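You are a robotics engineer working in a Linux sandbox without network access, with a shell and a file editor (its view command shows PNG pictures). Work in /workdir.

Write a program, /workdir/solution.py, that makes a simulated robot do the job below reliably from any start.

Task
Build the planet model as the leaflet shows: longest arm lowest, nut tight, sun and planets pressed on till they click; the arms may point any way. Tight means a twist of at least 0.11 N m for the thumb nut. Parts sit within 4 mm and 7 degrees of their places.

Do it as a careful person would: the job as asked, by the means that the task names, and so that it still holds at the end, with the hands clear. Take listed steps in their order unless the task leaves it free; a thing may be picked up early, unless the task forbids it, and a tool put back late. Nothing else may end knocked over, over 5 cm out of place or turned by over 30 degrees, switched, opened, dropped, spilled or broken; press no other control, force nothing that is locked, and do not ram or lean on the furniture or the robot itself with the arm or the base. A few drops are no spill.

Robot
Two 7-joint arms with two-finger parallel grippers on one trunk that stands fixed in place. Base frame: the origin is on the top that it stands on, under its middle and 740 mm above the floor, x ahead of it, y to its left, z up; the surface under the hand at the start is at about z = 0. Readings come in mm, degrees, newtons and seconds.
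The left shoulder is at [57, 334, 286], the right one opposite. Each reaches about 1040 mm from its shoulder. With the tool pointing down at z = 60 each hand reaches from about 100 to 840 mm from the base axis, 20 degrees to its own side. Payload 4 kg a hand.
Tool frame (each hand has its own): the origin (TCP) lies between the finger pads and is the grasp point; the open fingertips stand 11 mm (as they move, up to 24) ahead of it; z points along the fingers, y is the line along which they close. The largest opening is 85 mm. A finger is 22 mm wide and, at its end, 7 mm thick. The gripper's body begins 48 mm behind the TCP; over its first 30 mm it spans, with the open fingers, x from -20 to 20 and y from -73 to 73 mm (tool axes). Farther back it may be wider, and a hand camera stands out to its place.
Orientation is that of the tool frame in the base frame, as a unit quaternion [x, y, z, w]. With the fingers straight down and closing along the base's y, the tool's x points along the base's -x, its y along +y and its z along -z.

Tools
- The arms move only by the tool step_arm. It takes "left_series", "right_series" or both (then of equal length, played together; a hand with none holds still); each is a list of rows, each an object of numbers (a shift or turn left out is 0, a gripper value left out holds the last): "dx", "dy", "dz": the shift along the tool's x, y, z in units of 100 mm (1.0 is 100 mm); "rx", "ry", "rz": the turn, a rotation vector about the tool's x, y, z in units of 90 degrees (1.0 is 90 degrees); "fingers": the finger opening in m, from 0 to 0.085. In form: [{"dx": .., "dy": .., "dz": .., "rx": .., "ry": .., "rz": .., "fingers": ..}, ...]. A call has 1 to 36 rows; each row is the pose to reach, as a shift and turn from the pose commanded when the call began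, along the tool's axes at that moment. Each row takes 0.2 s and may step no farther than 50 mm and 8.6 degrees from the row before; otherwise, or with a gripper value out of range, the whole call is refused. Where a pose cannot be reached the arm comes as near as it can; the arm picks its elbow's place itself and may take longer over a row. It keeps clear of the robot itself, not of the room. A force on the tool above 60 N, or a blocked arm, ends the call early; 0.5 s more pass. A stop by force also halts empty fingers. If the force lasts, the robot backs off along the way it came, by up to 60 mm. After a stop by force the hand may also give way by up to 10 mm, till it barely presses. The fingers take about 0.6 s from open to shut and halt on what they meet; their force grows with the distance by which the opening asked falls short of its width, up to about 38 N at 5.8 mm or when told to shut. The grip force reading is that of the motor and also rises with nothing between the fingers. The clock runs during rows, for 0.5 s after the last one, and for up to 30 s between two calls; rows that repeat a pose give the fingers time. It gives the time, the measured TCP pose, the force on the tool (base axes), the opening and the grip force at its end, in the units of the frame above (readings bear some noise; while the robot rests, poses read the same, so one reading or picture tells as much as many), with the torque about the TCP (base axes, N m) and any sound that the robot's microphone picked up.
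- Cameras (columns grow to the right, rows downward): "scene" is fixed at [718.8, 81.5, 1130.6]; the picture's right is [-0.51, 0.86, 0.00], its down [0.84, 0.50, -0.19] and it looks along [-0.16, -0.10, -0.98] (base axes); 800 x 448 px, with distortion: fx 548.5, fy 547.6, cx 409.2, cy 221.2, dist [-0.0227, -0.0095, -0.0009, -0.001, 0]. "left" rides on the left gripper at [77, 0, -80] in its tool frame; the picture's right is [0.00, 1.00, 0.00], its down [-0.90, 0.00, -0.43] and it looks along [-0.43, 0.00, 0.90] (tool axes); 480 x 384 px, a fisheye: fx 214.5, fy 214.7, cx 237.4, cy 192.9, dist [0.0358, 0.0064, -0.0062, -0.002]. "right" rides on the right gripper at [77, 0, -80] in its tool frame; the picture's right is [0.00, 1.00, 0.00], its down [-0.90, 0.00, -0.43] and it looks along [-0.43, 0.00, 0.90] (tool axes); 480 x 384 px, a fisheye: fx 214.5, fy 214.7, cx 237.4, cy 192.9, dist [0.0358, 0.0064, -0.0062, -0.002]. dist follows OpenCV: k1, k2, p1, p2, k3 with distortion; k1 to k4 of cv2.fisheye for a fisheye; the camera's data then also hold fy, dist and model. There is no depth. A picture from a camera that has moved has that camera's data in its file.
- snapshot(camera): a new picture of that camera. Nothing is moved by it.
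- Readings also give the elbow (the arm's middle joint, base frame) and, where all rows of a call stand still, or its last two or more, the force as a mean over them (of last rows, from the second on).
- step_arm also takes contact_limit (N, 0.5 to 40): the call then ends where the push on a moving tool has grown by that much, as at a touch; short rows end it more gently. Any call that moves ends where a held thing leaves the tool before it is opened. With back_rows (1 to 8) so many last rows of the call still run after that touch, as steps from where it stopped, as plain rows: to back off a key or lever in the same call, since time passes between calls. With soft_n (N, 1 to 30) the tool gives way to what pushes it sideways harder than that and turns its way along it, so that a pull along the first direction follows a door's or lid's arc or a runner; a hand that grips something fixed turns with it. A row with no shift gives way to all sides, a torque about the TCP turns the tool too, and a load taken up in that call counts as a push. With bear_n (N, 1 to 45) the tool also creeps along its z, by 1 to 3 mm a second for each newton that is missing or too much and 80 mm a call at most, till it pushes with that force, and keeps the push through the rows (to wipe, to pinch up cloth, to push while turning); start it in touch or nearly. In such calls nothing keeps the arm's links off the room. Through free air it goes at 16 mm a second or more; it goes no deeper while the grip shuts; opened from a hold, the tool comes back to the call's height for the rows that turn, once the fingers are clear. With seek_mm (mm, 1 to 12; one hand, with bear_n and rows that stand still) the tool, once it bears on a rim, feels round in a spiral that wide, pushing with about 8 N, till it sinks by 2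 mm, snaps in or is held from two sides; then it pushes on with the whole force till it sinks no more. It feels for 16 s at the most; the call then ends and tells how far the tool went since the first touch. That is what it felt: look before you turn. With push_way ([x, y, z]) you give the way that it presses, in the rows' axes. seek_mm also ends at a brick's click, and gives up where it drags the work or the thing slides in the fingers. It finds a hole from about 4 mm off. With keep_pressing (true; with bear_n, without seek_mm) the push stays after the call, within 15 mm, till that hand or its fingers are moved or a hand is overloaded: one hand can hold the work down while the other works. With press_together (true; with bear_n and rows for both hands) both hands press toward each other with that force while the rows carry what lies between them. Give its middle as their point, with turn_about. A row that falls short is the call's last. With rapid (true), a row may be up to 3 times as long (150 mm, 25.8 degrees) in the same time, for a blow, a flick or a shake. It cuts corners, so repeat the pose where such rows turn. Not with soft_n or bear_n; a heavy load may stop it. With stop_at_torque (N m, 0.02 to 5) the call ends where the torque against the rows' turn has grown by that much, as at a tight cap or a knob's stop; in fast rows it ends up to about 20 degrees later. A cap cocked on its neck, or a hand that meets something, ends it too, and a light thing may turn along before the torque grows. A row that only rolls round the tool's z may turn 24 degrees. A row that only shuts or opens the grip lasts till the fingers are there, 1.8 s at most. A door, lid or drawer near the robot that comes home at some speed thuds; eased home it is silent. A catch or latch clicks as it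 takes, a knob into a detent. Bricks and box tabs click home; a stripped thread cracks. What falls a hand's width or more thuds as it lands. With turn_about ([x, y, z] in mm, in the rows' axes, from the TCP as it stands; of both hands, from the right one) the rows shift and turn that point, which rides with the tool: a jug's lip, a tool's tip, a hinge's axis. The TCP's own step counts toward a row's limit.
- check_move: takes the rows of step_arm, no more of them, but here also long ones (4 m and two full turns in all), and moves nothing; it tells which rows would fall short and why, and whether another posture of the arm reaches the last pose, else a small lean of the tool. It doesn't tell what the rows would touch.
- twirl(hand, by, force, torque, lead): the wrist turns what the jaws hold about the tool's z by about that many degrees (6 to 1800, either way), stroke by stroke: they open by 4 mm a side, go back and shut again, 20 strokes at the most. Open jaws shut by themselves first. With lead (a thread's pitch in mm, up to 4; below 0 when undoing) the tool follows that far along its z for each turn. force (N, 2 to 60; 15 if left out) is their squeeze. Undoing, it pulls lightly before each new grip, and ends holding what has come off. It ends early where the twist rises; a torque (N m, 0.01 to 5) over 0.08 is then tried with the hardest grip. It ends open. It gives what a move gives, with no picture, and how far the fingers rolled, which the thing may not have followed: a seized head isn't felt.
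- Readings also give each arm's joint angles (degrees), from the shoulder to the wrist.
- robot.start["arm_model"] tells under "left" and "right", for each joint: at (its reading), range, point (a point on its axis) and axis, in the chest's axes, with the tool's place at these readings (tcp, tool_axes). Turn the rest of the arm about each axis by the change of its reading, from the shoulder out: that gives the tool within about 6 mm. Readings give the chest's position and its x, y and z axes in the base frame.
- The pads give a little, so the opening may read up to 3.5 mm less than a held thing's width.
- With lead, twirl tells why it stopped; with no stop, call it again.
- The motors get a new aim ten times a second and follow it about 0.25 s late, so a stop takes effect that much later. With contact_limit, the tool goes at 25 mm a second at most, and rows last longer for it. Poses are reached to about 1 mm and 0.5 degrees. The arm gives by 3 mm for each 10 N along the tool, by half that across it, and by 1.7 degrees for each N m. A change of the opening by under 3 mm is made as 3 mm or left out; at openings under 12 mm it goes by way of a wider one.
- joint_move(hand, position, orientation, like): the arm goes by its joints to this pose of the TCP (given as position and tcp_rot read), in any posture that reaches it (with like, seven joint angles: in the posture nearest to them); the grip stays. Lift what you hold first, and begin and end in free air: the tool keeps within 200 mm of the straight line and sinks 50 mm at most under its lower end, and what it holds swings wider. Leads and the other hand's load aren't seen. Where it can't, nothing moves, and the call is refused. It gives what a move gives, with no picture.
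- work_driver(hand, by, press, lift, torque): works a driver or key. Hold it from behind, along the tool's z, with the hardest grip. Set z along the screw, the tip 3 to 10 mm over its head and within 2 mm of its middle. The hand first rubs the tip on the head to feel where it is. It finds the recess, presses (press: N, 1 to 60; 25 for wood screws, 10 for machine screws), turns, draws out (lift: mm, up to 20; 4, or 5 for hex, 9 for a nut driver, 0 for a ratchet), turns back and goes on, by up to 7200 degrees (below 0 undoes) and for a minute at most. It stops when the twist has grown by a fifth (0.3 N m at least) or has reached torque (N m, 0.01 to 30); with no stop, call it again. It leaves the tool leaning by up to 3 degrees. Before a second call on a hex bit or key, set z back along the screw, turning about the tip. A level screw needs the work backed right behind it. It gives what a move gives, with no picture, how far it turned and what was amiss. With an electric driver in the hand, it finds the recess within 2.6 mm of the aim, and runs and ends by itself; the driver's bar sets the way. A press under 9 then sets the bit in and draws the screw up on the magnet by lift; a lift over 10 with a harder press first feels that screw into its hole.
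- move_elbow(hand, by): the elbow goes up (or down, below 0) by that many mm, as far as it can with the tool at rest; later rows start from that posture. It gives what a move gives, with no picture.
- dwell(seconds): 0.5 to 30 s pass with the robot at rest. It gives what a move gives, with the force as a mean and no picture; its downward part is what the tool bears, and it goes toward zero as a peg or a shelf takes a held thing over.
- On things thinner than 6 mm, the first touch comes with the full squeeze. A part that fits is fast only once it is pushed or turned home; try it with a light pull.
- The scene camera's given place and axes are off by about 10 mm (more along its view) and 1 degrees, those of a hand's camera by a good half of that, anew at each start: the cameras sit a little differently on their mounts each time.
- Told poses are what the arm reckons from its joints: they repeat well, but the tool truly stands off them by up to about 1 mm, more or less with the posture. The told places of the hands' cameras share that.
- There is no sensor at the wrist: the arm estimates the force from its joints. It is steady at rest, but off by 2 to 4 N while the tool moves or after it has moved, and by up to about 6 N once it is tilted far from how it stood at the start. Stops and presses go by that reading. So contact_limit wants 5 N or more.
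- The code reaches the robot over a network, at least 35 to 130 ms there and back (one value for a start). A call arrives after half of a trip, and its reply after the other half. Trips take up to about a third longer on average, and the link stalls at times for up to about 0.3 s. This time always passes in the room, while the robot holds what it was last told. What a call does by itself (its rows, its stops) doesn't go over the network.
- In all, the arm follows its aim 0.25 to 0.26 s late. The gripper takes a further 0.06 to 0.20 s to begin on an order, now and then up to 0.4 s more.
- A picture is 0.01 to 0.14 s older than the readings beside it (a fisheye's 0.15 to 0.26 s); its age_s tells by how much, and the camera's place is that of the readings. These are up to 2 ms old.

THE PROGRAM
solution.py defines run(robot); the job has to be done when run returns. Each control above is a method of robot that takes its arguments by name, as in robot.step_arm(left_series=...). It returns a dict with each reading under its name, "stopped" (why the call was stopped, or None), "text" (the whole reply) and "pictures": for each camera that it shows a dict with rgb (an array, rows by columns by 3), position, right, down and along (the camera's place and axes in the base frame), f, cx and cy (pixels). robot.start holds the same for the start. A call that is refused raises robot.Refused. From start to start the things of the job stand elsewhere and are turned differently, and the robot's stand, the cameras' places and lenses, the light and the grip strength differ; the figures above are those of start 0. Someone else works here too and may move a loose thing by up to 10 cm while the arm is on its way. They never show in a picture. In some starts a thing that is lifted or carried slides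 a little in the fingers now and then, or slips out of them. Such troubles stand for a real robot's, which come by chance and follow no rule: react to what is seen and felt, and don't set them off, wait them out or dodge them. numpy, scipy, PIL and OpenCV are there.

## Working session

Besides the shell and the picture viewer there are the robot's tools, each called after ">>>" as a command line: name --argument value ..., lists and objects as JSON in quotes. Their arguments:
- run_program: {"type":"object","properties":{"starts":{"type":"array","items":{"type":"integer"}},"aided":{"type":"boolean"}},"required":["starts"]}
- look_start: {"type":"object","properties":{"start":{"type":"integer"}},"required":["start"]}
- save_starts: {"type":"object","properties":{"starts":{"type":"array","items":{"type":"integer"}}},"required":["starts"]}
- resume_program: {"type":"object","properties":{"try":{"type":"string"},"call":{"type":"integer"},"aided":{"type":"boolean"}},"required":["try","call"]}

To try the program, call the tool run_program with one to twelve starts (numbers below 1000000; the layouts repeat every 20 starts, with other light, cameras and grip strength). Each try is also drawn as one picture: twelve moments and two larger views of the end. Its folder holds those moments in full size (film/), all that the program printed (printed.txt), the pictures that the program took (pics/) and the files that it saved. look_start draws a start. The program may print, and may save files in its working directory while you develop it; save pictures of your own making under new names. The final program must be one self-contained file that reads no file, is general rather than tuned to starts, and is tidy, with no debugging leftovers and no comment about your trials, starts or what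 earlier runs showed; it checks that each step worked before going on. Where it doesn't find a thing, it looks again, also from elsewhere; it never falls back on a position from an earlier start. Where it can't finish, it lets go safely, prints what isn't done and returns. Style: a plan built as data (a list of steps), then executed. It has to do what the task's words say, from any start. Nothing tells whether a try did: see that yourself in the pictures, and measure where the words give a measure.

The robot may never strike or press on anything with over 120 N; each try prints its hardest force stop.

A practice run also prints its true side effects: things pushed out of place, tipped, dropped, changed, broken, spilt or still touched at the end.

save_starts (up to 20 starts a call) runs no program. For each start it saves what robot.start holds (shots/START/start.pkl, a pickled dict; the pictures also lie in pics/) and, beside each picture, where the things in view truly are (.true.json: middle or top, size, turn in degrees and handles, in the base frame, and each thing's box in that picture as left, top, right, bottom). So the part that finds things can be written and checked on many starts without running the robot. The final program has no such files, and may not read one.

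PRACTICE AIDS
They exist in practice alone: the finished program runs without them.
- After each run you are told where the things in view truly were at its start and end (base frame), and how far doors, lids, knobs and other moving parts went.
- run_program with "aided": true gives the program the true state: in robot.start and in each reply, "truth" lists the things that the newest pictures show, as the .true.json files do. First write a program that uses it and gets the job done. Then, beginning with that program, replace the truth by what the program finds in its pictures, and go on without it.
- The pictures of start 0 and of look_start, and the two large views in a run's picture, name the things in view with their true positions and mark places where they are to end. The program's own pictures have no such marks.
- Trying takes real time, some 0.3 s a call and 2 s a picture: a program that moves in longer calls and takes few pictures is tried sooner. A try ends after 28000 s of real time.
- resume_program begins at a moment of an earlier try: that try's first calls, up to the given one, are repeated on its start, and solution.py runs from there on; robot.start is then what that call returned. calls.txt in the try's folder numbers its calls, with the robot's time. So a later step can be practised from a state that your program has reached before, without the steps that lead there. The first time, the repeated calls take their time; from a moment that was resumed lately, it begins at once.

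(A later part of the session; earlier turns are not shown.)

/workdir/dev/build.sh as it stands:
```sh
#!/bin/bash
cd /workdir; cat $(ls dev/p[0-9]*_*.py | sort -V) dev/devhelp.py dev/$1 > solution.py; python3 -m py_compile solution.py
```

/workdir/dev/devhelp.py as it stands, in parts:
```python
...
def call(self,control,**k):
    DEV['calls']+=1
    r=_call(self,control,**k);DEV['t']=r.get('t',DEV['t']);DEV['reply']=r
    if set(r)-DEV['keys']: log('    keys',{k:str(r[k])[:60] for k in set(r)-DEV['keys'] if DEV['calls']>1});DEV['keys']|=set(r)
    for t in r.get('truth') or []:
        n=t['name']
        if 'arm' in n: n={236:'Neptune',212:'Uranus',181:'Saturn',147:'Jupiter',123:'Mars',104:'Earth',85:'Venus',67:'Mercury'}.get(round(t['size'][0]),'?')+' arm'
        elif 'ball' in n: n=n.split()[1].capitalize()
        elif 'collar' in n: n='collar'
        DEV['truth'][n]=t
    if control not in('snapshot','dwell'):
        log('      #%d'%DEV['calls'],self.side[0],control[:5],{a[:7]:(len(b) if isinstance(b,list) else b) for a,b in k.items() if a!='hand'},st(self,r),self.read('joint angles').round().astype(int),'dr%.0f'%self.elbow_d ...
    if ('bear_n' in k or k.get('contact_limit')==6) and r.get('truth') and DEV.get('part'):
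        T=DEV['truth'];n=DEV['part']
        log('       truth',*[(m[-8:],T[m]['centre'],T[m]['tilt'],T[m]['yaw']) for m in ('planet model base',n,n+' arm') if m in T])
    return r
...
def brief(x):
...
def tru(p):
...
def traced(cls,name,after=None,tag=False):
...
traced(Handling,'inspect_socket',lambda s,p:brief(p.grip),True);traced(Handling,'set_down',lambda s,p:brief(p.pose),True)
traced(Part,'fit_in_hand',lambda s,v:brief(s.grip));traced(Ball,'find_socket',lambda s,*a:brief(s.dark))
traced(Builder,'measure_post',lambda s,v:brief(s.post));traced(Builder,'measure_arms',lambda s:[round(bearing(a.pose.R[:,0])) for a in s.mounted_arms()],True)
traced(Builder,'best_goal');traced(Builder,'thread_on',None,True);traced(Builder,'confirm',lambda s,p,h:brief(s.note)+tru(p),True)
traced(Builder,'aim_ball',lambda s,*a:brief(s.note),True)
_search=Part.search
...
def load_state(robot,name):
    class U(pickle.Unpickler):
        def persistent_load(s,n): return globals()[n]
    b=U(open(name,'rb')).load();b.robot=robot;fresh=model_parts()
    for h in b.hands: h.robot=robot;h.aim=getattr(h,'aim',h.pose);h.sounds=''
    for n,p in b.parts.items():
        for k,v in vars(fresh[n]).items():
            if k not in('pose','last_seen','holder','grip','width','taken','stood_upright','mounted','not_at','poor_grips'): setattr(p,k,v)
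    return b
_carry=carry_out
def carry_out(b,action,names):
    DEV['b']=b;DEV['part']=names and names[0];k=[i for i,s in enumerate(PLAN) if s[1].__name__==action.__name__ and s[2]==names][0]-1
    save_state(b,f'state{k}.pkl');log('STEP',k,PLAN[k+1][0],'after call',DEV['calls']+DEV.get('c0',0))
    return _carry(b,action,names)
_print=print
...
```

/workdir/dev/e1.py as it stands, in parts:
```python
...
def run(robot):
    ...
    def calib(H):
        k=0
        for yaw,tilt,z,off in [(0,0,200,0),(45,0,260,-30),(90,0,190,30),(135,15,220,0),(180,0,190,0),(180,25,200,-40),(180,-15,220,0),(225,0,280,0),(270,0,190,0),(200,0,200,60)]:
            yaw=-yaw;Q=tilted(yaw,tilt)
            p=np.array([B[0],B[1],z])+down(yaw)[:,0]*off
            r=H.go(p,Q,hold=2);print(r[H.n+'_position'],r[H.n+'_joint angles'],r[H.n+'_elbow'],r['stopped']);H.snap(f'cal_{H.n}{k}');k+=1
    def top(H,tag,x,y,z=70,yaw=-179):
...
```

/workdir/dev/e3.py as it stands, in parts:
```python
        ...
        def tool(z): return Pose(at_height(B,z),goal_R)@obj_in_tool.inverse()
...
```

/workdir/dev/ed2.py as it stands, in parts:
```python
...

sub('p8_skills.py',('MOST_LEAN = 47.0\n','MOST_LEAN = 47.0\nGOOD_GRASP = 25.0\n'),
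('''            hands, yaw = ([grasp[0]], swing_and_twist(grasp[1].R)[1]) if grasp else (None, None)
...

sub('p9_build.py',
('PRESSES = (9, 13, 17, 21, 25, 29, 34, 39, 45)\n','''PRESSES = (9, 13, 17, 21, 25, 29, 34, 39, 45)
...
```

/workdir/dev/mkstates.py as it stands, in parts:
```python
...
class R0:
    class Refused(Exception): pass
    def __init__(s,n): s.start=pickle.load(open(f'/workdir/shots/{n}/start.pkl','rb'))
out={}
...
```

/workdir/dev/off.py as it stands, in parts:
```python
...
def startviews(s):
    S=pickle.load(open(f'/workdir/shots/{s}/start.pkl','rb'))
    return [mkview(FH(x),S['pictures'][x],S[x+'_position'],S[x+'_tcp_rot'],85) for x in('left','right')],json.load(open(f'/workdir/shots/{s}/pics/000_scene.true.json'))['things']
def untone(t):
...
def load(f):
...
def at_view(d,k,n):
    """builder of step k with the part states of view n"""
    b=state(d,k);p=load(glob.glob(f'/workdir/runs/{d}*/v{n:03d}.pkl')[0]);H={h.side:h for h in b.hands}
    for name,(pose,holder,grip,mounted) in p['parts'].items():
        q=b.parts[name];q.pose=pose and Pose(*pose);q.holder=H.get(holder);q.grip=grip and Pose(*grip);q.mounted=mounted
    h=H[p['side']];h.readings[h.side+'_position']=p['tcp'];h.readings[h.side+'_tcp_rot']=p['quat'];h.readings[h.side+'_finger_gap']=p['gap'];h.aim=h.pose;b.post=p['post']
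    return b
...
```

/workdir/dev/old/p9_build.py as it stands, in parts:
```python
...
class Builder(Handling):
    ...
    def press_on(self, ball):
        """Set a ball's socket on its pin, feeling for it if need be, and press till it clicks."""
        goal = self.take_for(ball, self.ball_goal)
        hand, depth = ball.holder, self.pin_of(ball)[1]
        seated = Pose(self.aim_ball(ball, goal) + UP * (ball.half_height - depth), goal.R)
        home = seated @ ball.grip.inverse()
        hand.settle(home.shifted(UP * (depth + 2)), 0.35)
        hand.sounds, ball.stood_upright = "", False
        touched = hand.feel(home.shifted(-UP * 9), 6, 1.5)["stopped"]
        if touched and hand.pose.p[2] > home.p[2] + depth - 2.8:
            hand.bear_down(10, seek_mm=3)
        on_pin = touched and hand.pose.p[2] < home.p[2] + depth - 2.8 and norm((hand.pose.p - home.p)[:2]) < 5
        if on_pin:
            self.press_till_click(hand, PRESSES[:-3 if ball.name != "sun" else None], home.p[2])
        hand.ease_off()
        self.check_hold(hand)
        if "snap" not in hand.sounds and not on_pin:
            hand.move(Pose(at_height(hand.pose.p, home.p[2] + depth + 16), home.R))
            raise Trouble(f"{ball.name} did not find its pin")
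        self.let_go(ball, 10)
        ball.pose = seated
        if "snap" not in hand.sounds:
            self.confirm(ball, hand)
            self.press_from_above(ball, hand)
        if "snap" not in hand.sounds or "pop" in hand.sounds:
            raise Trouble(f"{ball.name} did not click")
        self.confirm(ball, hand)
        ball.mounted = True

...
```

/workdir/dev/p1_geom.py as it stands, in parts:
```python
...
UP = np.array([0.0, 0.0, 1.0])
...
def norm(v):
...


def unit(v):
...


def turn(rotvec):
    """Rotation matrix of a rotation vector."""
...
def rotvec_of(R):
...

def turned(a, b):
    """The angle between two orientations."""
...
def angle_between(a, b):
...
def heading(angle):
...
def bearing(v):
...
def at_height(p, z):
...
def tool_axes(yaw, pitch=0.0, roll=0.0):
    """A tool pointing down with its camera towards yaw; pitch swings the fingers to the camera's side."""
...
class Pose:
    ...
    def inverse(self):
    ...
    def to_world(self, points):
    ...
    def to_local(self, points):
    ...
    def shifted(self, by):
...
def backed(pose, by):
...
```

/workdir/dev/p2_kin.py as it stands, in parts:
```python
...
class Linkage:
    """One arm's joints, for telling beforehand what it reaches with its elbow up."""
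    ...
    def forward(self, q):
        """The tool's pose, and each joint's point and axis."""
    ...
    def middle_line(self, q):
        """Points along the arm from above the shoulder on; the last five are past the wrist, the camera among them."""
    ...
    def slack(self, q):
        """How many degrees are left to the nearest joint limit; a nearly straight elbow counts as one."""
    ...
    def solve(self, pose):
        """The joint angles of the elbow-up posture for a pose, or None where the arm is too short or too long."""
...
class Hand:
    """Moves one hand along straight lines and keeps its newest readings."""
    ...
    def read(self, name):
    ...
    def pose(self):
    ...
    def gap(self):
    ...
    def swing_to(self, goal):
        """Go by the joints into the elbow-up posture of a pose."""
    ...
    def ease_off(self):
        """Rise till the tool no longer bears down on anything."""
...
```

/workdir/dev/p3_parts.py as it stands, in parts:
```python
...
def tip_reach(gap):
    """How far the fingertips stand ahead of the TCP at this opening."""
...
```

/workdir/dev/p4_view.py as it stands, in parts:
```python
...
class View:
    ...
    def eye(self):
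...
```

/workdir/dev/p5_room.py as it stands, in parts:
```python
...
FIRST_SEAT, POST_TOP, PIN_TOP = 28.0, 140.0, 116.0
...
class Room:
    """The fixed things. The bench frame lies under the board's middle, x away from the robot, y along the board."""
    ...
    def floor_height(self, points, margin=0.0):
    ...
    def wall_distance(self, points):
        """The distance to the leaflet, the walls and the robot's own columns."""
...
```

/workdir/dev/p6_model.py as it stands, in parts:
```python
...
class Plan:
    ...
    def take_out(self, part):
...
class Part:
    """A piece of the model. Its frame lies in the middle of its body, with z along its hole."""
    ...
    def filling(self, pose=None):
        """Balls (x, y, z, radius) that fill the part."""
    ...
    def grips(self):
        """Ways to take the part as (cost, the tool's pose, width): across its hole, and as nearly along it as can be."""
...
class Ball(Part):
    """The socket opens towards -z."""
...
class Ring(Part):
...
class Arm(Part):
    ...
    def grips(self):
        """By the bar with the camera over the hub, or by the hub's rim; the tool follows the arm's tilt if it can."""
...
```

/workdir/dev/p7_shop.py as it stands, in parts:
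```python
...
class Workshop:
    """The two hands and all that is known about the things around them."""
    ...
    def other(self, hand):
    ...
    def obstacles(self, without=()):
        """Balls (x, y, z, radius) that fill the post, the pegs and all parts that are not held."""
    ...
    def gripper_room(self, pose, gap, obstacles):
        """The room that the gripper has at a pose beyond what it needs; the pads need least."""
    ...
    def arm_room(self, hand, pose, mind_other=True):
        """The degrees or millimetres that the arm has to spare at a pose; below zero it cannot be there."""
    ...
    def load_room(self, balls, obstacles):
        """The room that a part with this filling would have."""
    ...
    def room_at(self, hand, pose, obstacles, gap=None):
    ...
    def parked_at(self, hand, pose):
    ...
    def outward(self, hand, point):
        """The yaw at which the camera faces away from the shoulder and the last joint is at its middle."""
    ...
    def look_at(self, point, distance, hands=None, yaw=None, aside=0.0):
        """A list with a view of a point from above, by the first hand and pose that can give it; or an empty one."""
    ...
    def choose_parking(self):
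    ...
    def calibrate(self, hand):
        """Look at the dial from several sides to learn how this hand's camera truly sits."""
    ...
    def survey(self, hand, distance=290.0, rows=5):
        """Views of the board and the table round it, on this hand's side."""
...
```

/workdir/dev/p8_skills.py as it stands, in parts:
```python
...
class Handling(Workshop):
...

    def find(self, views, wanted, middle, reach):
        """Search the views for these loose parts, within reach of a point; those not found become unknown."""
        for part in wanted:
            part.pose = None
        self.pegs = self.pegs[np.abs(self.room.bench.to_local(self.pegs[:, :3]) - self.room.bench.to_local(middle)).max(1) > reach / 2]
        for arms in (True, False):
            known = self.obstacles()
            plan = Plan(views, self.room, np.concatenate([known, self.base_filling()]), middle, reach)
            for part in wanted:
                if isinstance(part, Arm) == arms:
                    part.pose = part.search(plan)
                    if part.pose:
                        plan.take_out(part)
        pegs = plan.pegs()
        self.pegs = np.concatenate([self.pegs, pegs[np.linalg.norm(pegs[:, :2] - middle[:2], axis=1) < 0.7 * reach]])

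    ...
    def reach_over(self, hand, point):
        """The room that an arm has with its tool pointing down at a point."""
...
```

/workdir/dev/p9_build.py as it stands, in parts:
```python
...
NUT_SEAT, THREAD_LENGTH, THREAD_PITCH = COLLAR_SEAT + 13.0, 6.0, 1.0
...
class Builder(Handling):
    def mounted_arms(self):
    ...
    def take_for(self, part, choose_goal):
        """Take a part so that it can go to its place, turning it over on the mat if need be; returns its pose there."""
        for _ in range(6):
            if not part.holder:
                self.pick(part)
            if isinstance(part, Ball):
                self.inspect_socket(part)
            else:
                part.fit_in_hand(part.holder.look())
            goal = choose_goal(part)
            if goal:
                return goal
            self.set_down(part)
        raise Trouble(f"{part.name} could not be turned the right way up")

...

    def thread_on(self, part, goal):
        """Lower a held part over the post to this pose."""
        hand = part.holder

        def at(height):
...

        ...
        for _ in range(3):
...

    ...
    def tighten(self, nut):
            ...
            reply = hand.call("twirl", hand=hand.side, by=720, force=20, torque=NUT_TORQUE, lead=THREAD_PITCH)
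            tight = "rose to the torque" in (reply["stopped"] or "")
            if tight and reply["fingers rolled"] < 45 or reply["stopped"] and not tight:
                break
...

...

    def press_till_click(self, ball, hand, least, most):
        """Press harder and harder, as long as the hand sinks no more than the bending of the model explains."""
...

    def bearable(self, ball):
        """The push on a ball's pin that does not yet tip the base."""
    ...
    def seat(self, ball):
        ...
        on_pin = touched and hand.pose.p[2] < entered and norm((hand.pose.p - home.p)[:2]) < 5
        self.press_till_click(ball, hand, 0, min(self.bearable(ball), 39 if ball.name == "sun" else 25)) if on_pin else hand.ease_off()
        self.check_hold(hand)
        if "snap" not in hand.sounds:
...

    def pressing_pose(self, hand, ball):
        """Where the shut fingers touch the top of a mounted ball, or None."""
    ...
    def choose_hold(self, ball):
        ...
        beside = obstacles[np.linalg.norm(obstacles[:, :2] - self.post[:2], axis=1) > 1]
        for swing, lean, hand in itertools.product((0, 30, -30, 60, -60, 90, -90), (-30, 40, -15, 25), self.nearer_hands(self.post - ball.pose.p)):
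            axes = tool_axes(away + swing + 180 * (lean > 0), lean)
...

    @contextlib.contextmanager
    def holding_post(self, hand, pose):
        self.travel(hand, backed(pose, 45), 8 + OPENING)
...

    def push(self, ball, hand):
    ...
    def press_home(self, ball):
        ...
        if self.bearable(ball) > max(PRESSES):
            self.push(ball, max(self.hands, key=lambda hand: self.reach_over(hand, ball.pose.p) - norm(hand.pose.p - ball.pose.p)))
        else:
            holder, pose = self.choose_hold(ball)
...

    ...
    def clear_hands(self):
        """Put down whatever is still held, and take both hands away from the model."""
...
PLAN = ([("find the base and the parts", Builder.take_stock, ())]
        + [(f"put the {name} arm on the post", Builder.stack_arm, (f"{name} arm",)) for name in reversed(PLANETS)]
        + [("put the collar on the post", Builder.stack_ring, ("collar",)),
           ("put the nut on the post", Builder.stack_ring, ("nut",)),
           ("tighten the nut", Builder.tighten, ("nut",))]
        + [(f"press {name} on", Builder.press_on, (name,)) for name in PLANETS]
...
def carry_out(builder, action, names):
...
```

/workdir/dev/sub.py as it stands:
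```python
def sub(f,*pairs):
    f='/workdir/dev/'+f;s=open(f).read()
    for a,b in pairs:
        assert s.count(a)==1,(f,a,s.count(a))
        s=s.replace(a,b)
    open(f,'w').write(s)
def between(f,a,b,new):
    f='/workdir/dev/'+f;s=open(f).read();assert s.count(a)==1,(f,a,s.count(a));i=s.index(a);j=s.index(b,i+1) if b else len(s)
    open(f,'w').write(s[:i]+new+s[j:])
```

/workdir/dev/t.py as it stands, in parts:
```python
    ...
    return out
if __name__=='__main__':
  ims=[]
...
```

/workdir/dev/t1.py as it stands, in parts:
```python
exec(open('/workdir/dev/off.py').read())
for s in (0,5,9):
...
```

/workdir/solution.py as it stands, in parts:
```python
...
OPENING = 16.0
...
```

```bash
cd /workdir/dev; cat > ed3.py <<'E'
from sub import *
sub('p9_build.py',('''            self.push(ball, max(self.hands, key=lambda hand: self.reach_over(hand, ball.pose.p) - norm(hand.pose.p - ball.pose.p)))
''','''            self.push(ball, min(self.hands, key=lambda hand: (not self.pressing_pose(hand, ball), norm(hand.pose.p - ball.pose.p))))
'''),('''        self.press_till_click(ball, hand, 0, min(self.bearable(ball), 39 if ball.name == "sun" else 25)) if on_pin else hand.ease_off()
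''','''        if on_pin:
            self.press_till_click(ball, hand, 0, min(self.bearable(ball), 39 if ball.name == "sun" else 25))
        hand.ease_off()
'''))
sub('devhelp.py',("traced(Ball,'find_socket',lambda s,*a:brief(s.dark))","traced(Ball,'find_socket')"),
("traced(Builder,'confirm',lambda s,p,h:brief(s.note)+tru(p),True)","traced(Builder,'confirm',lambda s,p,*h:brief(s.note)+tru(p),True);traced(Builder,'press_home',None,True);traced(Builder,'choose_hold');traced(Builder,'measure_pin',lambda s,*a:brief(getattr(s,'note',0)))"),
("traced(Builder,'aim_ball',lambda s,*a:brief(s.note),True)","traced(Builder,'aim_ball',None,True)"),
("""    for n,p in b.parts.items():
        for k,v in vars(fresh[n]).items():
            if k not in('pose','last_seen','holder','grip','width','taken','stood_upright','mounted','not_at','poor_grips'): setattr(p,k,v)
""","""    for n,p in b.parts.items():
        p.clicked=getattr(p,'clicked',p.mounted)
        for k,v in vars(fresh[n]).items():
            if k not in('pose','last_seen','holder','grip','width','taken','stood_upright','mounted','clicked','not_at','poor_grips'): setattr(p,k,v)
    if not hasattr(b,'parked'):
        b.parked={}
        for h in b.hands: h.links.limits[4:6]=(-120,120),(6,117);h.links.hand_length=309.5
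        b.choose_parking()
"""))
E
python3 ed3.py
cat > dry.py <<'E'
# dry run of the planner with a kinematic fake robot: python3 dry.py seeds... (seed%20 = layout; seed>=20 adds random moves and tilts)
exec(open('/workdir/dev/off.py').read())
import inspect,io
ST=pickle.load(open('/workdir/dev/states.pkl','rb'));VERB=os.environ.get('V')
W={}
def note(*a):
    W['notes'].append(f"[{W['step']}] "+' '.join(map(str,a)))
    if VERB: _p('%.0f'%W['r'].t,*a)
_p=print
def print(*a): note(*a)
def dbg(*a):
    if VERB: _p('%.0f'%W['r'].t,'   ',*a)
def caller(*names):
    f=sys._getframe(1)
    while f:
        if f.f_code.co_name in names: return f
        f=f.f_back
FAC=np.array([0,39,55,121,153])
def settle(part,pose):
    ax=pose.R[:,2];t=angle_between(ax,UP);fl=float(W['b'].room.floor_height(pose.p))
    if isinstance(part,Arm): return Pose(at_height(pose.p,fl+4.55),turn(UP*bearing(pose.R[:,0])))
    if isinstance(part,RingedBall): n=0 if t<25 else 35 if t<90 else 145
    elif isinstance(part,Ball): n=FAC[np.abs(FAC-t).argmin()]
    else: n=0 if t<50 else 180 if t>130 else 90
    h=part.radius if isinstance(part,Ring) and n==90 else part.half_height
    return Pose(at_height(pose.p,fl+h),turn(unit(np.cross(UP,ax)+1e-9)*(n-t))@pose.R)
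class Fake:
    class Refused(Exception): pass
    def __init__(s,n):
        s.start=pickle.load(open(f'/workdir/shots/{n}/start.pkl','rb'));s.t=0;s.q={};s.gap={};s.L={};s.held={};s.cmd={}
        for x in('left','right'): s.q[x]=np.array(s.start[x+'_joint angles'],float);s.gap[x]=85;s.L[x]=Linkage(s.start,x);s.cmd[x]=s.L[x].forward(s.q[x])[0]
    def reply(s,**k):
        r=dict(stopped=None,t=s.t)
        for x in s.q:
            P=s.cmd[x];r.update({x+'_position':P.p,x+'_tcp_rot':Rotation.from_matrix(P.R).as_quat(),x+'_finger_gap':s.gap[x],x+'_ft_force':np.zeros(3),x+'_joint angles':s.q[x],x+'_elbow':s.L[x].forward(s.q[x])[1][3]})
        r.update(k);return r
    def track(s,x,pose):
        q=s.q[x].copy();L=s.L[x]
        for _ in range(8):
            now,pts,ax=L.forward(q);miss=np.r_[pose.p-now.p,np.radians(rotvec_of(pose.R@now.R.T))*300]
            if norm(miss)<0.5: break
            J=np.hstack([np.cross(ax,now.p-pts),ax*300]).T
            q=np.clip(q+np.degrees(J.T@np.linalg.solve(J@J.T+30*np.eye(6),miss)),[-175,-126,-175,2,-175,-117,-175],[175,126,175,145,175,117,175])
        s.q[x]=q;s.cmd[x]=pose;b=W['b'];M=W['min']
        def low(k,v):
            if v<M.get(k,(1e9,))[0]: M[k]=(round(v),W['step'])
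        low('j6',q[5]);low('miss',-norm(miss));low('wall',b.room.wall_distance(L.middle_line(q)[:-5]).min())
        if not caller('inspect_socket'): low('arms',np.linalg.norm(s.L['left'].middle_line(s.q['left'])[:,None]-s.L['right'].middle_line(s.q['right']),axis=-1).min())
    def step_arm(s,left_series=None,right_series=None,**o):
        x='left' if left_series else 'right';rows=left_series or right_series;P0=prev=s.cmd[x];s.t+=0.6+0.2*len(rows);out={}
        assert len(rows)<=36
        for r in rows:
            P=P0@Pose(np.array([r['dx'],r['dy'],r['dz']])*100,turn(np.array([r['rx'],r['ry'],r['rz']])*90))
            if norm(P.p-prev.p)>50 or turned(P.R,prev.R)>8.6: raise s.Refused('row too long')
            s.track(x,P);prev=P
        b=W['b'];T=W['T']
        if 'contact_limit' in o:
            f=caller('thread_on','seat','push','pick','set_down','holding_post');up={'thread_on':2.5,'seat':10,'push':12}.get(f and f.f_code.co_name)
            if up: s.track(x,s.cmd[x].shifted(UP*up));out['stopped']='touch'
        if 'bear_n' in o:
            ball=caller('press_till_click').f_locals['ball']
            if o['bear_n']>=W['need'].setdefault(ball.name,W['rng'].uniform(10,26)): out['heard']='snap'
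        if 'fingers' in rows[-1]:
            g=rows[-1]['fingers']*1000;s.gap[x]=g
            if g==0 and caller('pick'):
                v=caller('pick').f_locals;part=v['part'];s.gap[x]=v['width'];s.held[x]=part,s.cmd[x].inverse()@T[part.name];W['picks'][part.name]=W['picks'].get(part.name,0)+1
                dbg('pick',part.name,x,'cost %.0f'%v['grasp'].cost,'at',T[part.name].p.round(),'tilt %.0f lean %.0f w%.0f'%(angle_between(T[part.name].R[:,2],UP),angle_between(s.cmd[x].R[:,2],-UP),v['width']))
            elif x in s.held:
                part,grip=s.held.pop(x);P=s.cmd[x]@grip;T[part.name]=settle(part,P) if caller('set_down') else P
        return s.reply(**out)
    def dwell(s,seconds): s.t+=seconds;return s.reply()
    def move_elbow(s,hand,by):
        q=s.L[hand].solve(s.cmd[hand]);s.t+=1.5
        if q is not None: s.q[hand]=q
        return s.reply()
    def joint_move(s,hand,position,orientation,like): s.q[hand]=np.array(like);s.cmd[hand]=Pose(position,Rotation.from_quat(orientation).as_matrix());s.t+=4;return s.reply()
    def twirl(s,hand,**k): s.t+=200;s.gap[hand]=36;return s.reply(**{'stopped':'rose to the torque','fingers rolled':10})
class FV:
    def __init__(s,h): s.hand=h;s.tool=h.pose;s.eye=s.tool.to_world([77,0,-80])
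    def without(s,b): return s
def look(h): h.robot.t+=0.8;return FV(h)
Hand.look=look
def truth(part):
    for x,(p,g) in W['r'].held.items():
        if p is part: return W['r'].cmd[x]@g
    return W['T'][part.name]
def seen(part):
    P=W['T'][part.name];return Pose(P.p) if type(part) is Ball else P
def review(s,views,part,middle,reach=170):
    if not views: note('no views of',part.name)
    part.pose=seen(part) if views else None
Handling.review=review;Handling.is_gone=lambda *a:False
Part.fit_once=Ring.fit_once=lambda s,v,p,r:(p,1)
def fih(s,v):
    if isinstance(s,Arm):
        r=W['r'];x=s.holder.side;g=s.holder.pose.inverse()@truth(s);R=turn([0,W['rng'].uniform(-4,2),0]);c=np.array([0,0,20.]);s.grip=Pose(c+R@(g.p-c),R@g.R)
Part.fit_in_hand=fih
def fs(s,views,middle):
    P=truth(s);d=-P.R[:,2]
    return d if any(angle_between(d,v.eye-P.p)<68 for v in views) else None
Ball.find_socket=fs
def fit_pose(views,outline,pose,*a): return pose,1
Builder.measure_post=lambda s,v:0
def ma(s):
    if not [v for a in(-60,60) for v in s.look_at(s.post+UP*PIN_TOP,220,aside=a)]: note('no view of arms')
Builder.measure_arms=ma;Builder.confirm=lambda *a:None
def one(seed):
    n=seed%20;S=ST[n];r=Fake(n);b=Builder(r);rng=np.random.default_rng(seed);room=Room.__new__(Room);vars(room).update(S['room'])
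    room.bench,room.leaflet=Pose(*room.bench),Pose(*room.leaflet);b.room,b.post,b.pegs=room,S['post'],S['pegs']
    W.update(r=r,b=b,rng=rng,notes=[],min={},step='start',need={},picks={},T={});T=W['T'];t0=time.time()
    for k,p in b.parts.items(): p.pose=S['parts'][k] and Pose(*S['parts'][k])
    def move(p,far):
        for _ in range(300):
            base=p.pose or Pose(b.post+UP*15);c=settle(p,base.shifted(rng.uniform(0.3,1)*far*heading(rng.uniform(0,360))))
            B=p.filling(c);ob=b.obstacles(without=[p])
            if (np.abs(room.bench.to_local(B[:,:3])[:,:2])<room.board[:2]-5).all() and b.load_room(B+[0,0,15,0],ob+[0,0,15,0])>8 and (np.linalg.norm(B[:,:2]-b.post[:2],axis=1)-B[:,3]).min()>97: p.pose=c;return
    for k,p in b.parts.items():
        if not p.pose: move(p,300)
        if seed>=20 and rng.random()<0.3: move(p,100)
    for k,p in b.parts.items():
        T[k]=p.pose
        if type(p) is Ball:
            t=S['truth'][k][2] if k in S['truth'] else 153 if n in{'Venus':(2,10,14,18),'Mercury':(1,3,9,14,18),'sun':(13,18,19)}.get(k,()) else 0
            if seed>=20 and rng.random()<0.15: t=rng.choice(FAC)
            T[k]=Pose(p.pose.p,turn(t*heading(rng.uniform(0,360))))
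    for h in b.hands: h.swing_to(Pose(at_height(h.pose.p,350),tool_axes(b.outward(h,h.pose.p))))
    b.choose_parking()
    def stock(b):
        for h in b.hands:
            c=len(b.calibrate(h));v=len(b.survey(h))
            if c<6 or v<4: note(h.side,'cal',c,'survey',v)
    ok=True
    for words,action,names in [('stock',stock,())]+PLAN[1:]:
        W['step']=names[0] if names else 'stock';dbg(words)
        if not carry_out(b,action,names): ok=False;break
    W['step']='end';b.clear_hands()
    _p(seed,'OK' if ok else 'FAIL','t%.0f cpu%.0f'%(r.t,time.time()-t0),{k:v for k,v in W['picks'].items() if v>1},' '.join(f'{k}={v[0]}({v[1]})' for k,v in W['min'].items()),flush=True)
    for x in list(dict.fromkeys(W['notes']))[:5]: _p('      ',x)
fit_mount=lambda h,v:W['b'].post;balance_colours=lambda *a:None
if __name__=='__main__':
    for a in sys.argv[1:]: one(int(a))
E
OMP_NUM_THREADS=1 V=1 python3 dry.py 8 2>&1 | tail -70
```

```text
8     stock
89     put the Neptune arm on the post
102     pick Neptune arm right cost 23 at [ 379. -379.   15.] tilt 2 lean 13 w12
118     put the Uranus arm on the post
140     pick Uranus arm right cost 2 at [ 437. -171.   12.] tilt 1 lean 1 w12
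154     put the Saturn arm on the post
166     pick Saturn arm right cost 2 at [ 490. -458.    6.] tilt 1 lean 1 w12
182     put the Jupiter arm on the post
200     pick Jupiter arm right cost 3 at [ 518. -197.   15.] tilt 1 lean 1 w12
217     put the Mars arm on the post
232     pick Mars arm right cost 3 at [ 616. -292.   14.] tilt 1 lean 1 w12
247     put the Earth arm on the post
267     pick Earth arm left cost 6 at [379. 115.  13.] tilt 1 lean 1 w12
280     put the Venus arm on the post
319     pick Venus arm right cost 23 at [329. 288.  11.] tilt 9 lean 9 w50
350     put the Mercury arm on the post
368     pick Mercury arm right cost 11 at [613. -58.  14.] tilt 1 lean 1 w50
382     put the collar on the post
401     pick collar left cost 10 at [543. 199.  13.] tilt 3 lean 0 w22
416     put the nut on the post
430     pick nut left cost 7 at [646.  62.  12.] tilt 2 lean 0 w27
444     tighten the nut
663     press Mercury on
697     pick Mercury left cost 1 at [646. 343.  15.] tilt 0 lean 0 w15
758     press Venus on
769     pick Venus left cost 3 at [540. 133.  16.] tilt 0 lean 0 w17
825     press Earth on
849     pick Earth right cost 25 at [331. -51.   7.] tilt 39 lean 0 w19
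927     pick Earth right cost 22 at [ 445. -279.   17.] tilt 39 lean 20 w19
983     pick Earth right cost 3 at [ 445. -279.   17.] tilt 0 lean 0 w19
1039     press Mars on
1057     pick Mars left cost 5 at [433. 135.  15.] tilt 0 lean 0 w16
1116     press Jupiter on
1129     pick Jupiter left cost 1 at [474. 364.  23.] tilt 0 lean 0 w31
1194     press Saturn on
1208     pick Saturn left cost 6 at [418. 335.  21.] tilt 2 lean 0 w40
1275   there is no room to hold the base
1289   there is no room to hold the base
1295   there is no room to hold the base
1301   there is no room to hold the base
1307   there is no room to hold the base
1313   there is no room to hold the base
8 FAIL t1319 cpu31 {'Earth': 3} j6=16(stock) miss=0(end) wall=87(Saturn) arms=114(Saturn)
       [Saturn]   there is no room to hold the base
```

```bash
cd /workdir/dev; cat > t2.py <<'E'
__name__='x';exec(open('/workdir/dev/dry.py').read())
import sys
one(int(sys.argv[1]));b=W['b'];ball=b.parts[sys.argv[2]];self=b
obstacles, away = self.obstacles(), bearing(self.post - ball.pose.p);_p(away,ball.pose.p,[round(bearing(a.pose.R[:,0])) for a in b.mounted_arms()])
beside = obstacles[np.linalg.norm(obstacles[:, :2] - self.post[:2], axis=1) > 1]
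for swing, lean in itertools.product((0, 30, -30, 60, -60, 90, -90), (-30, 40, -15, 25)):
    axes = tool_axes(away + swing + 180 * (lean > 0), lean)
    pose = Pose(at_height(self.post, POST_TOP - 9) - axes[:, 2] * (tip_reach(8) - 2), axes)
    o=[]
    for hand in b.hands:
        o.append('%.0f'%b.arm_room(hand,pose))
        if b.arm_room(hand,pose)>0:
            with b.parked_at(hand,pose): o.append('(%.0f)'%max(b.arm_room(b.other(hand),Pose(ball.pose.p+UP*36,tool_axes(y))) for y in range(0,360,45)))
    _p(swing,lean,'%.1f'%self.gripper_room(pose, 8, beside),['%.1f'%self.gripper_room(backed(pose,by), 24, obstacles) for by in(0,20,45)],o)
E
OMP_NUM_THREADS=1 python3 t2.py 8 Saturn
```

```text
8 FAIL t1319 cpu31 {'Earth': 3} j6=16(stock) miss=0(end) wall=87(Saturn) arms=114(Saturn)
       [Saturn]   there is no room to hold the base
-20.000024912818784 [339.05044158  30.56410513 121.7       ] [88, -124, 160, -92, -144, 124, -60, 52]
0 -30 -3.6 ['0.2', '13.0', '35.3'] ['-1', '20', '(21)']
0 40 -5.0 ['-0.9', '13.3', '32.6'] ['-99', '12', '(24)']
0 -15 -0.9 ['1.9', '12.6', '34.8'] ['19', '(-44)', '13', '(16)']
0 25 -2.7 ['0.8', '12.8', '35.1'] ['8', '(-50)', '23', '(19)']
30 -30 -3.6 ['0.2', '13.0', '35.3'] ['14', '(-2)', '9', '(20)']
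30 40 -5.3 ['-1.0', '13.3', '33.3'] ['1', '(14)', '-11']
30 -15 -0.9 ['1.8', '12.6', '34.8'] ['23', '(-23)', '22', '(15)']
30 25 -2.7 ['0.8', '12.8', '35.1'] ['17', '(-10)', '12', '(18)']
-30 -30 -3.6 ['0.2', '13.0', '35.3'] ['-4', '14', '(20)']
-30 40 -5.2 ['-1.0', '13.3', '32.8'] ['-99', '25', '(23)']
-30 -15 -0.9 ['1.8', '12.6', '34.8'] ['19', '(-65)', '25', '(15)']
-30 25 -2.7 ['0.8', '12.8', '35.1'] ['0', '(-89)', '17', '(18)']
60 -30 -3.5 ['0.3', '13.0', '35.3'] ['25', '(16)', '4', '(-17)']
60 40 -5.3 ['-0.9', '13.3', '32.1'] ['23', '(18)', '-99']
60 -15 -0.8 ['1.8', '12.6', '34.8'] ['14', '(-6)', '23', '(-4)']
60 25 -2.6 ['0.8', '12.8', '35.1'] ['21', '(15)', '-5']
-60 -30 -3.6 ['0.2', '13.0', '35.3'] ['9', '(-112)', '33', '(16)']
-60 40 -5.3 ['-1.0', '13.3', '31.8'] ['-10', '27', '(18)']
-60 -15 -0.9 ['1.8', '12.6', '34.8'] ['21', '(-81)', '36', '(13)']
-60 25 -2.7 ['0.8', '12.8', '35.1'] ['14', '(-112)', '35', '(15)']
90 -30 -3.5 ['0.3', '13.0', '35.3'] ['23', '(11)', '12', '(-66)']
90 40 -5.3 ['-0.8', '13.3', '31.9'] ['16', '(11)', '-5']
90 -15 -0.8 ['1.8', '12.6', '34.8'] ['27', '(-11)', '21', '(-37)']
90 25 -2.5 ['0.9', '12.8', '35.1'] ['26', '(11)', '17', '(-61)']
-90 -30 -3.5 ['0.3', '13.0', '35.3'] ['21', '(-109)', '19', '(11)']
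-90 40 -5.3 ['-0.8', '13.3', '35.2'] ['18', '(-105)', '22', '(11)']
-90 -15 -0.8 ['1.8', '12.6', '34.8'] ['17', '(-85)', '31', '(10)']
-90 25 -2.5 ['0.9', '12.8', '35.1'] ['23', '(-119)', '21', '(11)']
```

```bash
cd /workdir/dev; cat > ed4.py <<'E'
from sub import *
sub('p9_build.py',('(-30, 40, -15, 25), self','(-20, 20, -30, 30), self'),
('''            pose = Pose(at_height(self.post, POST_TOP - 9) - axes[:, 2] * (tip_reach(8) - 2), axes)
''','''            pose = backed(Pose(at_height(self.post, NUT_SEAT + 8.5 + 11 * abs(axes[2, 0])), axes), tip_reach(8))
'''))
E
python3 ed4.py; cat > dry.sh <<'E'
#!/bin/bash
# dry.sh from to
cd /workdir/dev; export OMP_NUM_THREADS=1
python3 dry.py $(seq $1 2 $2) > /tmp/d1.txt 2>&1 & python3 dry.py $(seq $(($1+1)) 2 $2) > /tmp/d2.txt 2>&1; wait; cat /tmp/d1.txt /tmp/d2.txt | cut -c1-230
E
chmod +x dry.sh; ./dry.sh 0 19
```

```text
0 FAIL t781 cpu61 {} j6=16(stock) miss=0(end) wall=88(nut) arms=357(collar)
       [Mercury]   there is no room to take Mercury
2 FAIL t440 cpu17 {} j6=16(stock) miss=0(end) wall=88(Jupiter arm) arms=342(stock)
       [Jupiter arm]   there is no room to take Jupiter arm
4 OK t1588 cpu32 {'Neptune arm': 2} j6=15(stock) miss=0(end) wall=79(Earth arm) arms=103(sun)
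6 FAIL t532 cpu49 {} j6=15(stock) miss=0(end) wall=69(stock) arms=169(Mars arm)
       [nut]   there is no room to take nut
8 OK t1544 cpu32 {'Earth': 3} j6=16(stock) miss=0(end) wall=87(sun) arms=105(sun)
10 FAIL t434 cpu67 {} j6=15(stock) miss=0(end) wall=88(Mars arm) arms=337(stock)
       [nut]   there is no room to take nut
12 FAIL t688 cpu49 {} j6=11(Uranus arm) miss=0(end) wall=71(Venus arm) arms=178(Venus arm)
       [Mercury]   there is no room to take Mercury
14 FAIL t847 cpu128 {} j6=16(stock) miss=0(end) wall=56(stock) arms=143(end)
       [Mercury]   the left hand has no free way to [450.  64. 321.]
16 FAIL t207 cpu26 {} j6=16(stock) miss=0(end) wall=56(stock) arms=195(Neptune arm)
       [Uranus arm]   there is no room to take Uranus arm
18 FAIL t361 cpu25 {} j6=16(stock) miss=0(end) wall=73(Neptune arm) arms=177(Neptune arm)
       [Earth arm]   there is no room to take Earth arm
1 OK t1704 cpu63 {'Mercury': 4} j6=15(stock) miss=0(end) wall=57(stock) arms=105(sun)
3 FAIL t486 cpu70 {} j6=15(Neptune arm) miss=0(end) wall=88(Mars arm) arms=162(Venus arm)
       [nut]   there is no room to take nut
5 FAIL t738 cpu47 {} j6=14(stock) miss=0(end) wall=74(stock) arms=192(Mars arm)
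       [Mercury]   there is no room to take Mercury
7 FAIL t272 cpu32 {} j6=16(stock) miss=0(end) wall=55(stock) arms=193(Neptune arm)
       [Jupiter arm]   there is no room to take Jupiter arm
9 FAIL t442 cpu47 {} j6=16(stock) miss=-145(collar) wall=56(stock) arms=185(Mars arm)
       [collar]   there is no room to take collar
11 FAIL t974 cpu49 {} j6=16(stock) miss=0(end) wall=87(Earth) arms=131(Earth)
       [Mars]   there is no room to take Mars
13 FAIL t403 cpu70 {} j6=14(Earth arm) miss=0(end) wall=86(Uranus arm) arms=334(stock)
       [collar]   there is no room to take collar
15 FAIL t181 cpu18 {} j6=15(stock) miss=0(end) wall=89(stock) arms=337(stock)
       [Uranus arm]   there is no room to take Uranus arm
17 FAIL t430 cpu35 {} j6=16(stock) miss=0(end) wall=87(Mars arm) arms=333(stock)
       [collar]   there is no room to take collar
19 FAIL t326 cpu23 {} j6=1(Neptune arm) miss=0(end) wall=89(Mars arm) arms=253(Neptune arm)
       [Earth arm]   there is no room to take Earth arm
```

```bash
cd /workdir/dev; cat > ed5.py <<'E'
from sub import *
sub('p8_skills.py',('''                    if part.pose:
                        plan.take_out(part)
''','''                    if part.pose:
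                        self.ground(part)
                        plan.take_out(part)
'''),('''    def find(self, views''','''    def ground(self, part):
        """A part cannot lie deeper than on the mat or the table."""
        lowest = self.room.floor_height(part.pose.p, -8) + part.half_height
        part.pose = part.pose.shifted(UP * max(0.0, lowest - part.pose.p[2]))

    def find(self, views'''))
sub('dry.py',("""        if not p.pose: move(p,300)
""","""        if not p.pose: move(p,300)
        if k in S['truth'] and S['truth'][k][2]<3 or angle_between(p.pose.R[:,2],UP)<5: p.pose=settle(p,p.pose)
        b.ground(p)
"""))
E
python3 ed5.py; ./dry.sh 0 19
```

```text
0 OK t1440 cpu29 {} j6=16(stock) miss=0(end) wall=87(sun) arms=106(sun)
2 OK t1739 cpu58 {'Venus': 4, 'Uranus': 3} j6=16(Venus arm) miss=0(end) wall=87(Uranus) arms=106(sun)
4 OK t1477 cpu29 {} j6=15(stock) miss=0(end) wall=74(Earth arm) arms=103(sun)
6 OK t1512 cpu38 {} j6=15(stock) miss=0(end) wall=69(stock) arms=106(sun)
8 OK t1571 cpu32 {'Earth': 3} j6=16(stock) miss=0(end) wall=87(sun) arms=105(sun)
10 OK t1561 cpu37 {'Venus': 3} j6=15(stock) miss=0(end) wall=70(Venus) arms=103(sun)
       [Venus]   the left hand has no free way to [564. 523.  59.]
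12 OK t1371 cpu29 {} j6=11(Uranus arm) miss=0(end) wall=71(Venus arm) arms=103(sun)
14 FAIL t828 cpu116 {} j6=16(stock) miss=0(end) wall=56(stock) arms=143(end)
       [Mercury]   the left hand has no free way to [450.  64. 321.]
16 OK t1678 cpu48 {'nut': 2, 'Jupiter': 3} j6=16(stock) miss=0(end) wall=56(stock) arms=105(sun)
18 OK t1795 cpu50 {'collar': 2, 'Mercury': 3, 'Venus': 3, 'sun': 3} j6=16(stock) miss=-1(sun) wall=68(Saturn) arms=106(sun)
       [Mercury]   the left hand has no free way to [424. 224.  53.]
       [sun]   the left hand has no free way to [521. 476.  80.]
1 FAIL t769 cpu94 {} j6=15(stock) miss=0(end) wall=57(stock) arms=164(Mars arm)
       [Mercury]   the right hand has no free way to [450. -66. 313.]
3 OK t1640 cpu41 {'Mercury': 4} j6=13(Uranus arm) miss=0(end) wall=86(Neptune) arms=105(sun)
5 OK t1508 cpu31 {} j6=14(stock) miss=0(end) wall=74(stock) arms=106(sun)
7 OK t1434 cpu39 {} j6=16(stock) miss=0(end) wall=55(stock) arms=105(sun)
9 FAIL t732 cpu47 {} j6=16(stock) miss=0(end) wall=56(stock) arms=185(Mars arm)
       [Mercury]   there is no room to take Mercury
11 OK t1391 cpu29 {} j6=16(stock) miss=0(end) wall=87(Jupiter) arms=105(sun)
13 OK t1440 cpu30 {'sun': 3} j6=14(Earth arm) miss=0(end) wall=86(Uranus arm) arms=105(sun)
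15 FAIL t466 cpu79 {} j6=13(Uranus arm) miss=0(end) wall=87(Uranus arm) arms=301(Earth arm)
       [nut]   there is no room to take nut
17 OK t1395 cpu23 {} j6=16(stock) miss=0(end) wall=69(Mars) arms=106(sun)
19 OK t1598 cpu28 {'sun': 4} j6=11(Neptune arm) miss=0(end) wall=87(sun) arms=106(sun)
```

```bash
cd /workdir/dev; cat > t3.py <<'E'
__name__='x';exec(open('/workdir/dev/dry.py').read())
import sys
class Stop(BaseException): pass
def why(b,hand,pose):
    q=hand.links.solve(pose)
    if q is None: return 'noIK'
    L=hand.links.middle_line(q)
    return 'q%s slack%.0f wall%.0f low%.0f other%.0f'%(q.round(),hand.links.slack(q)-3,b.room.wall_distance(L[:-5]).min()-75,L[:-5,2].min()-90,np.linalg.norm(L[:,None]-b.parked[b.other(hand)][1],axis=-1).min()-140)
_t=Workshop.travel
def travel(b,hand,goal,gap=None,mind_other=True):
    try: return _t(b,hand,goal,gap,mind_other)
    except Trouble as e:
        ob=b.obstacles();_p(e);g=max(hand.gap,gap or 0)
        for n,P in(('start',hand.pose),('goal',goal),('up',Pose(at_height(hand.pose.p,330),hand.pose.R)),('down',Pose(at_height(goal.p,330),goal.R)),('down200',Pose(at_height(goal.p,200),goal.R))): _p(n,P.p.round(),'lean%.0f'%angle_between(P.R[:,2],-UP),why(b,hand,P),'room%.0f'%b.room_at(hand,P,ob,g),'g%.0f'%g)
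        raise Stop
Workshop.travel=travel
_pk=Handling.pick
def pick(b,part):
    try: return _pk(b,part)
    except Trouble as e:
        _p(e,part.pose.p.round(1),'tilt',angle_between(part.pose.R[:,2],UP),'bench',b.room.bench.to_local(part.pose.p).round(),'from post',norm((part.pose.p-b.post)[:2]))
        ob=b.obstacles(without=[part]);d=np.linalg.norm(ob[:,:2]-part.pose.p[:2],axis=1)-ob[:,3]
        _p([(n,round((np.linalg.norm(p.filling()[:,:2]-part.pose.p[:2],axis=1)-p.filling()[:,3]).min())) for n,p in b.parts.items() if p is not part and p.pose and (np.linalg.norm(p.filling()[:,:2]-part.pose.p[:2],axis=1)).min()<80])
        G=sorted(((min(b.gripper_room(P,w,ob),b.gripper_room(P,w+OPENING,b.obstacles())),c,P,w) for c,P,w in part.grips()),key=lambda x:-x[0])
        for r,c,P,w in G[:3]: _p('room%.1f cost%.0f'%(r,c),[why(b,h,P) for h in b.hands],[round(b.gripper_room(backed(P,by),w+OPENING,b.obstacles()),1) for by in(15,30,45)])
        raise Stop
Handling.pick=pick
for a in sys.argv[1:]:
    _p('---',a)
    try: one(int(a))
    except Stop: pass
E
export OMP_NUM_THREADS=1; python3 t3.py 14 10 9 > /tmp/a.txt & python3 t3.py 18 15 1; wait; cat /tmp/a.txt
```

```text
--- 18
the left hand has no free way to [424. 224.  53.]
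start [472. 239.  98.] lean0 q[ 12.  31.   0. 108.  -0.  41.  55.] slack32 wall41 low317 other518 room72 g85
goal [424. 224.  53.] lean60 q[ -29.   57.    0.  134.  -90.   60. -168.] slack4 wall27 low118 other637 room25 g85
up [472. 239. 330.] lean0 q[12. 15.  0. 84. -0. 80. 55.] slack33 wall64 low399 other518 room265 g85
down [424. 224. 330.] lean60 q[-29.   9.   0. 124. -64.  74. 131.] slack18 wall60 low395 other548 room48 g85
down200 [424. 224. 200.] lean60 q[-29.  29.   0. 134. -75.  63. 161.] slack8 wall45 low265 other586 room48 g85
--- 15
there is no room to take nut [652.  165.2   7. ] tilt 5.585152261864324e-08 bench [156.  84.   7.] from post 191.08795180975414
[('Uranus', 47)]
room0.2 cost68 ['noIK', 'noIK'] [np.float64(8.8), np.float64(12.7), np.float64(23.1)]
room0.2 cost68 ['noIK', 'noIK'] [np.float64(8.8), np.float64(12.7), np.float64(23.1)]
room-1.2 cost28 ['q[ 13.  79.   0.  20.  -5. 100. -13.] slack1 wall74 low227 other523', 'noIK'] [np.float64(10.4), np.float64(18.7), np.float64(29.6)]
--- 1
the right hand has no free way to [450. -66. 313.]
start [-233. -190.   72.] lean20 q[136.  29.   0. 128. -38.  33. -45.] slack14 wall44 low273 other369 room45 g15
goal [450. -66. 313.] lean80 q[ -6.  33.   0. 116. -80.  84. 149.] slack23 wall36 low276 other441 room169 g15
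up [-233. -190.  330.] lean20 q[136.   4.   0. 102. -20.  79. -74.] slack35 wall71 low406 other360 room56 g15
down [450. -66. 330.] lean80 q[ -6.  31.   0. 115. -79.  85. 146.] slack26 wall41 low294 other438 room186 g15
down200 [450. -66. 200.] lean80 q[ -6.  49.   0. 117. -82.  82. 167.] slack5 wall25 low164 other476 room59 g15
--- 14
the left hand has no free way to [450.  64. 321.]
start [-218. -202.   67.] lean60 q[ 144.   60.    0.   90.   76.   63. -146.] slack26 wall46 low132 other363 room26 g15
goal [450.  64. 321.] lean80 q[ -6.  32.   0. 116. -80.  85. 148.] slack24 wall39 low285 other438 room62 g15
up [-218. -202.  330.] lean60 q[ 144.   35.    0.   82.   64.   74. -113.] slack28 wall33 low368 other212 room26 g15
down [450.  64. 330.] lean80 q[ -6.  31.   0. 115. -80.  85. 147.] slack25 wall41 low294 other436 room70 g15
down200 [450.  64. 200.] lean80 q[ -6.  49.   0. 117. -82.  82. 167.] slack5 wall-28 low164 other475 room-13 g15
--- 10
the left hand has no free way to [564. 523.  59.]
start [605. 577.  91.] lean0 q[-25.  50.   0.  69.   0.  61.  70.] slack25 wall26 low310 other616 room47 g85
goal [564. 523.  59.] lean45 q[-43.  47.   0. 114. -95.  40. 153.] slack19 wall15 low188 other644 room21 g85
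up [605. 577. 330.] lean0 q[-25.  43.   0.  39.   0.  98.  70.] slack10 wall15 low350 other604 room47 g85
down [564. 523. 330.] lean45 q[-43.  17.   0.  99. -52.  54.  93.] slack40 wall24 low397 other574 room21 g85
down200 [564. 523. 200.] lean45 q[-43.  29.   0. 110. -70.  43. 119.] slack32 wall24 low329 other602 room21 g85
--- 9
there is no room to take Mercury [764.7  42.7   7. ] tilt 152.99999999966298 bench [166. 241.   7.] from post 301.39375346128793
[]
room0.2 cost156 ['noIK', 'noIK'] [np.float64(10.4), np.float64(22.2), np.float64(32.8)]
room0.2 cost156 ['noIK', 'noIK'] [np.float64(10.4), np.float64(22.2), np.float64(32.8)]
room-0.9 cost146 ['noIK', 'noIK'] [np.float64(8.2), np.float64(15.7), np.float64(23.2)]
```

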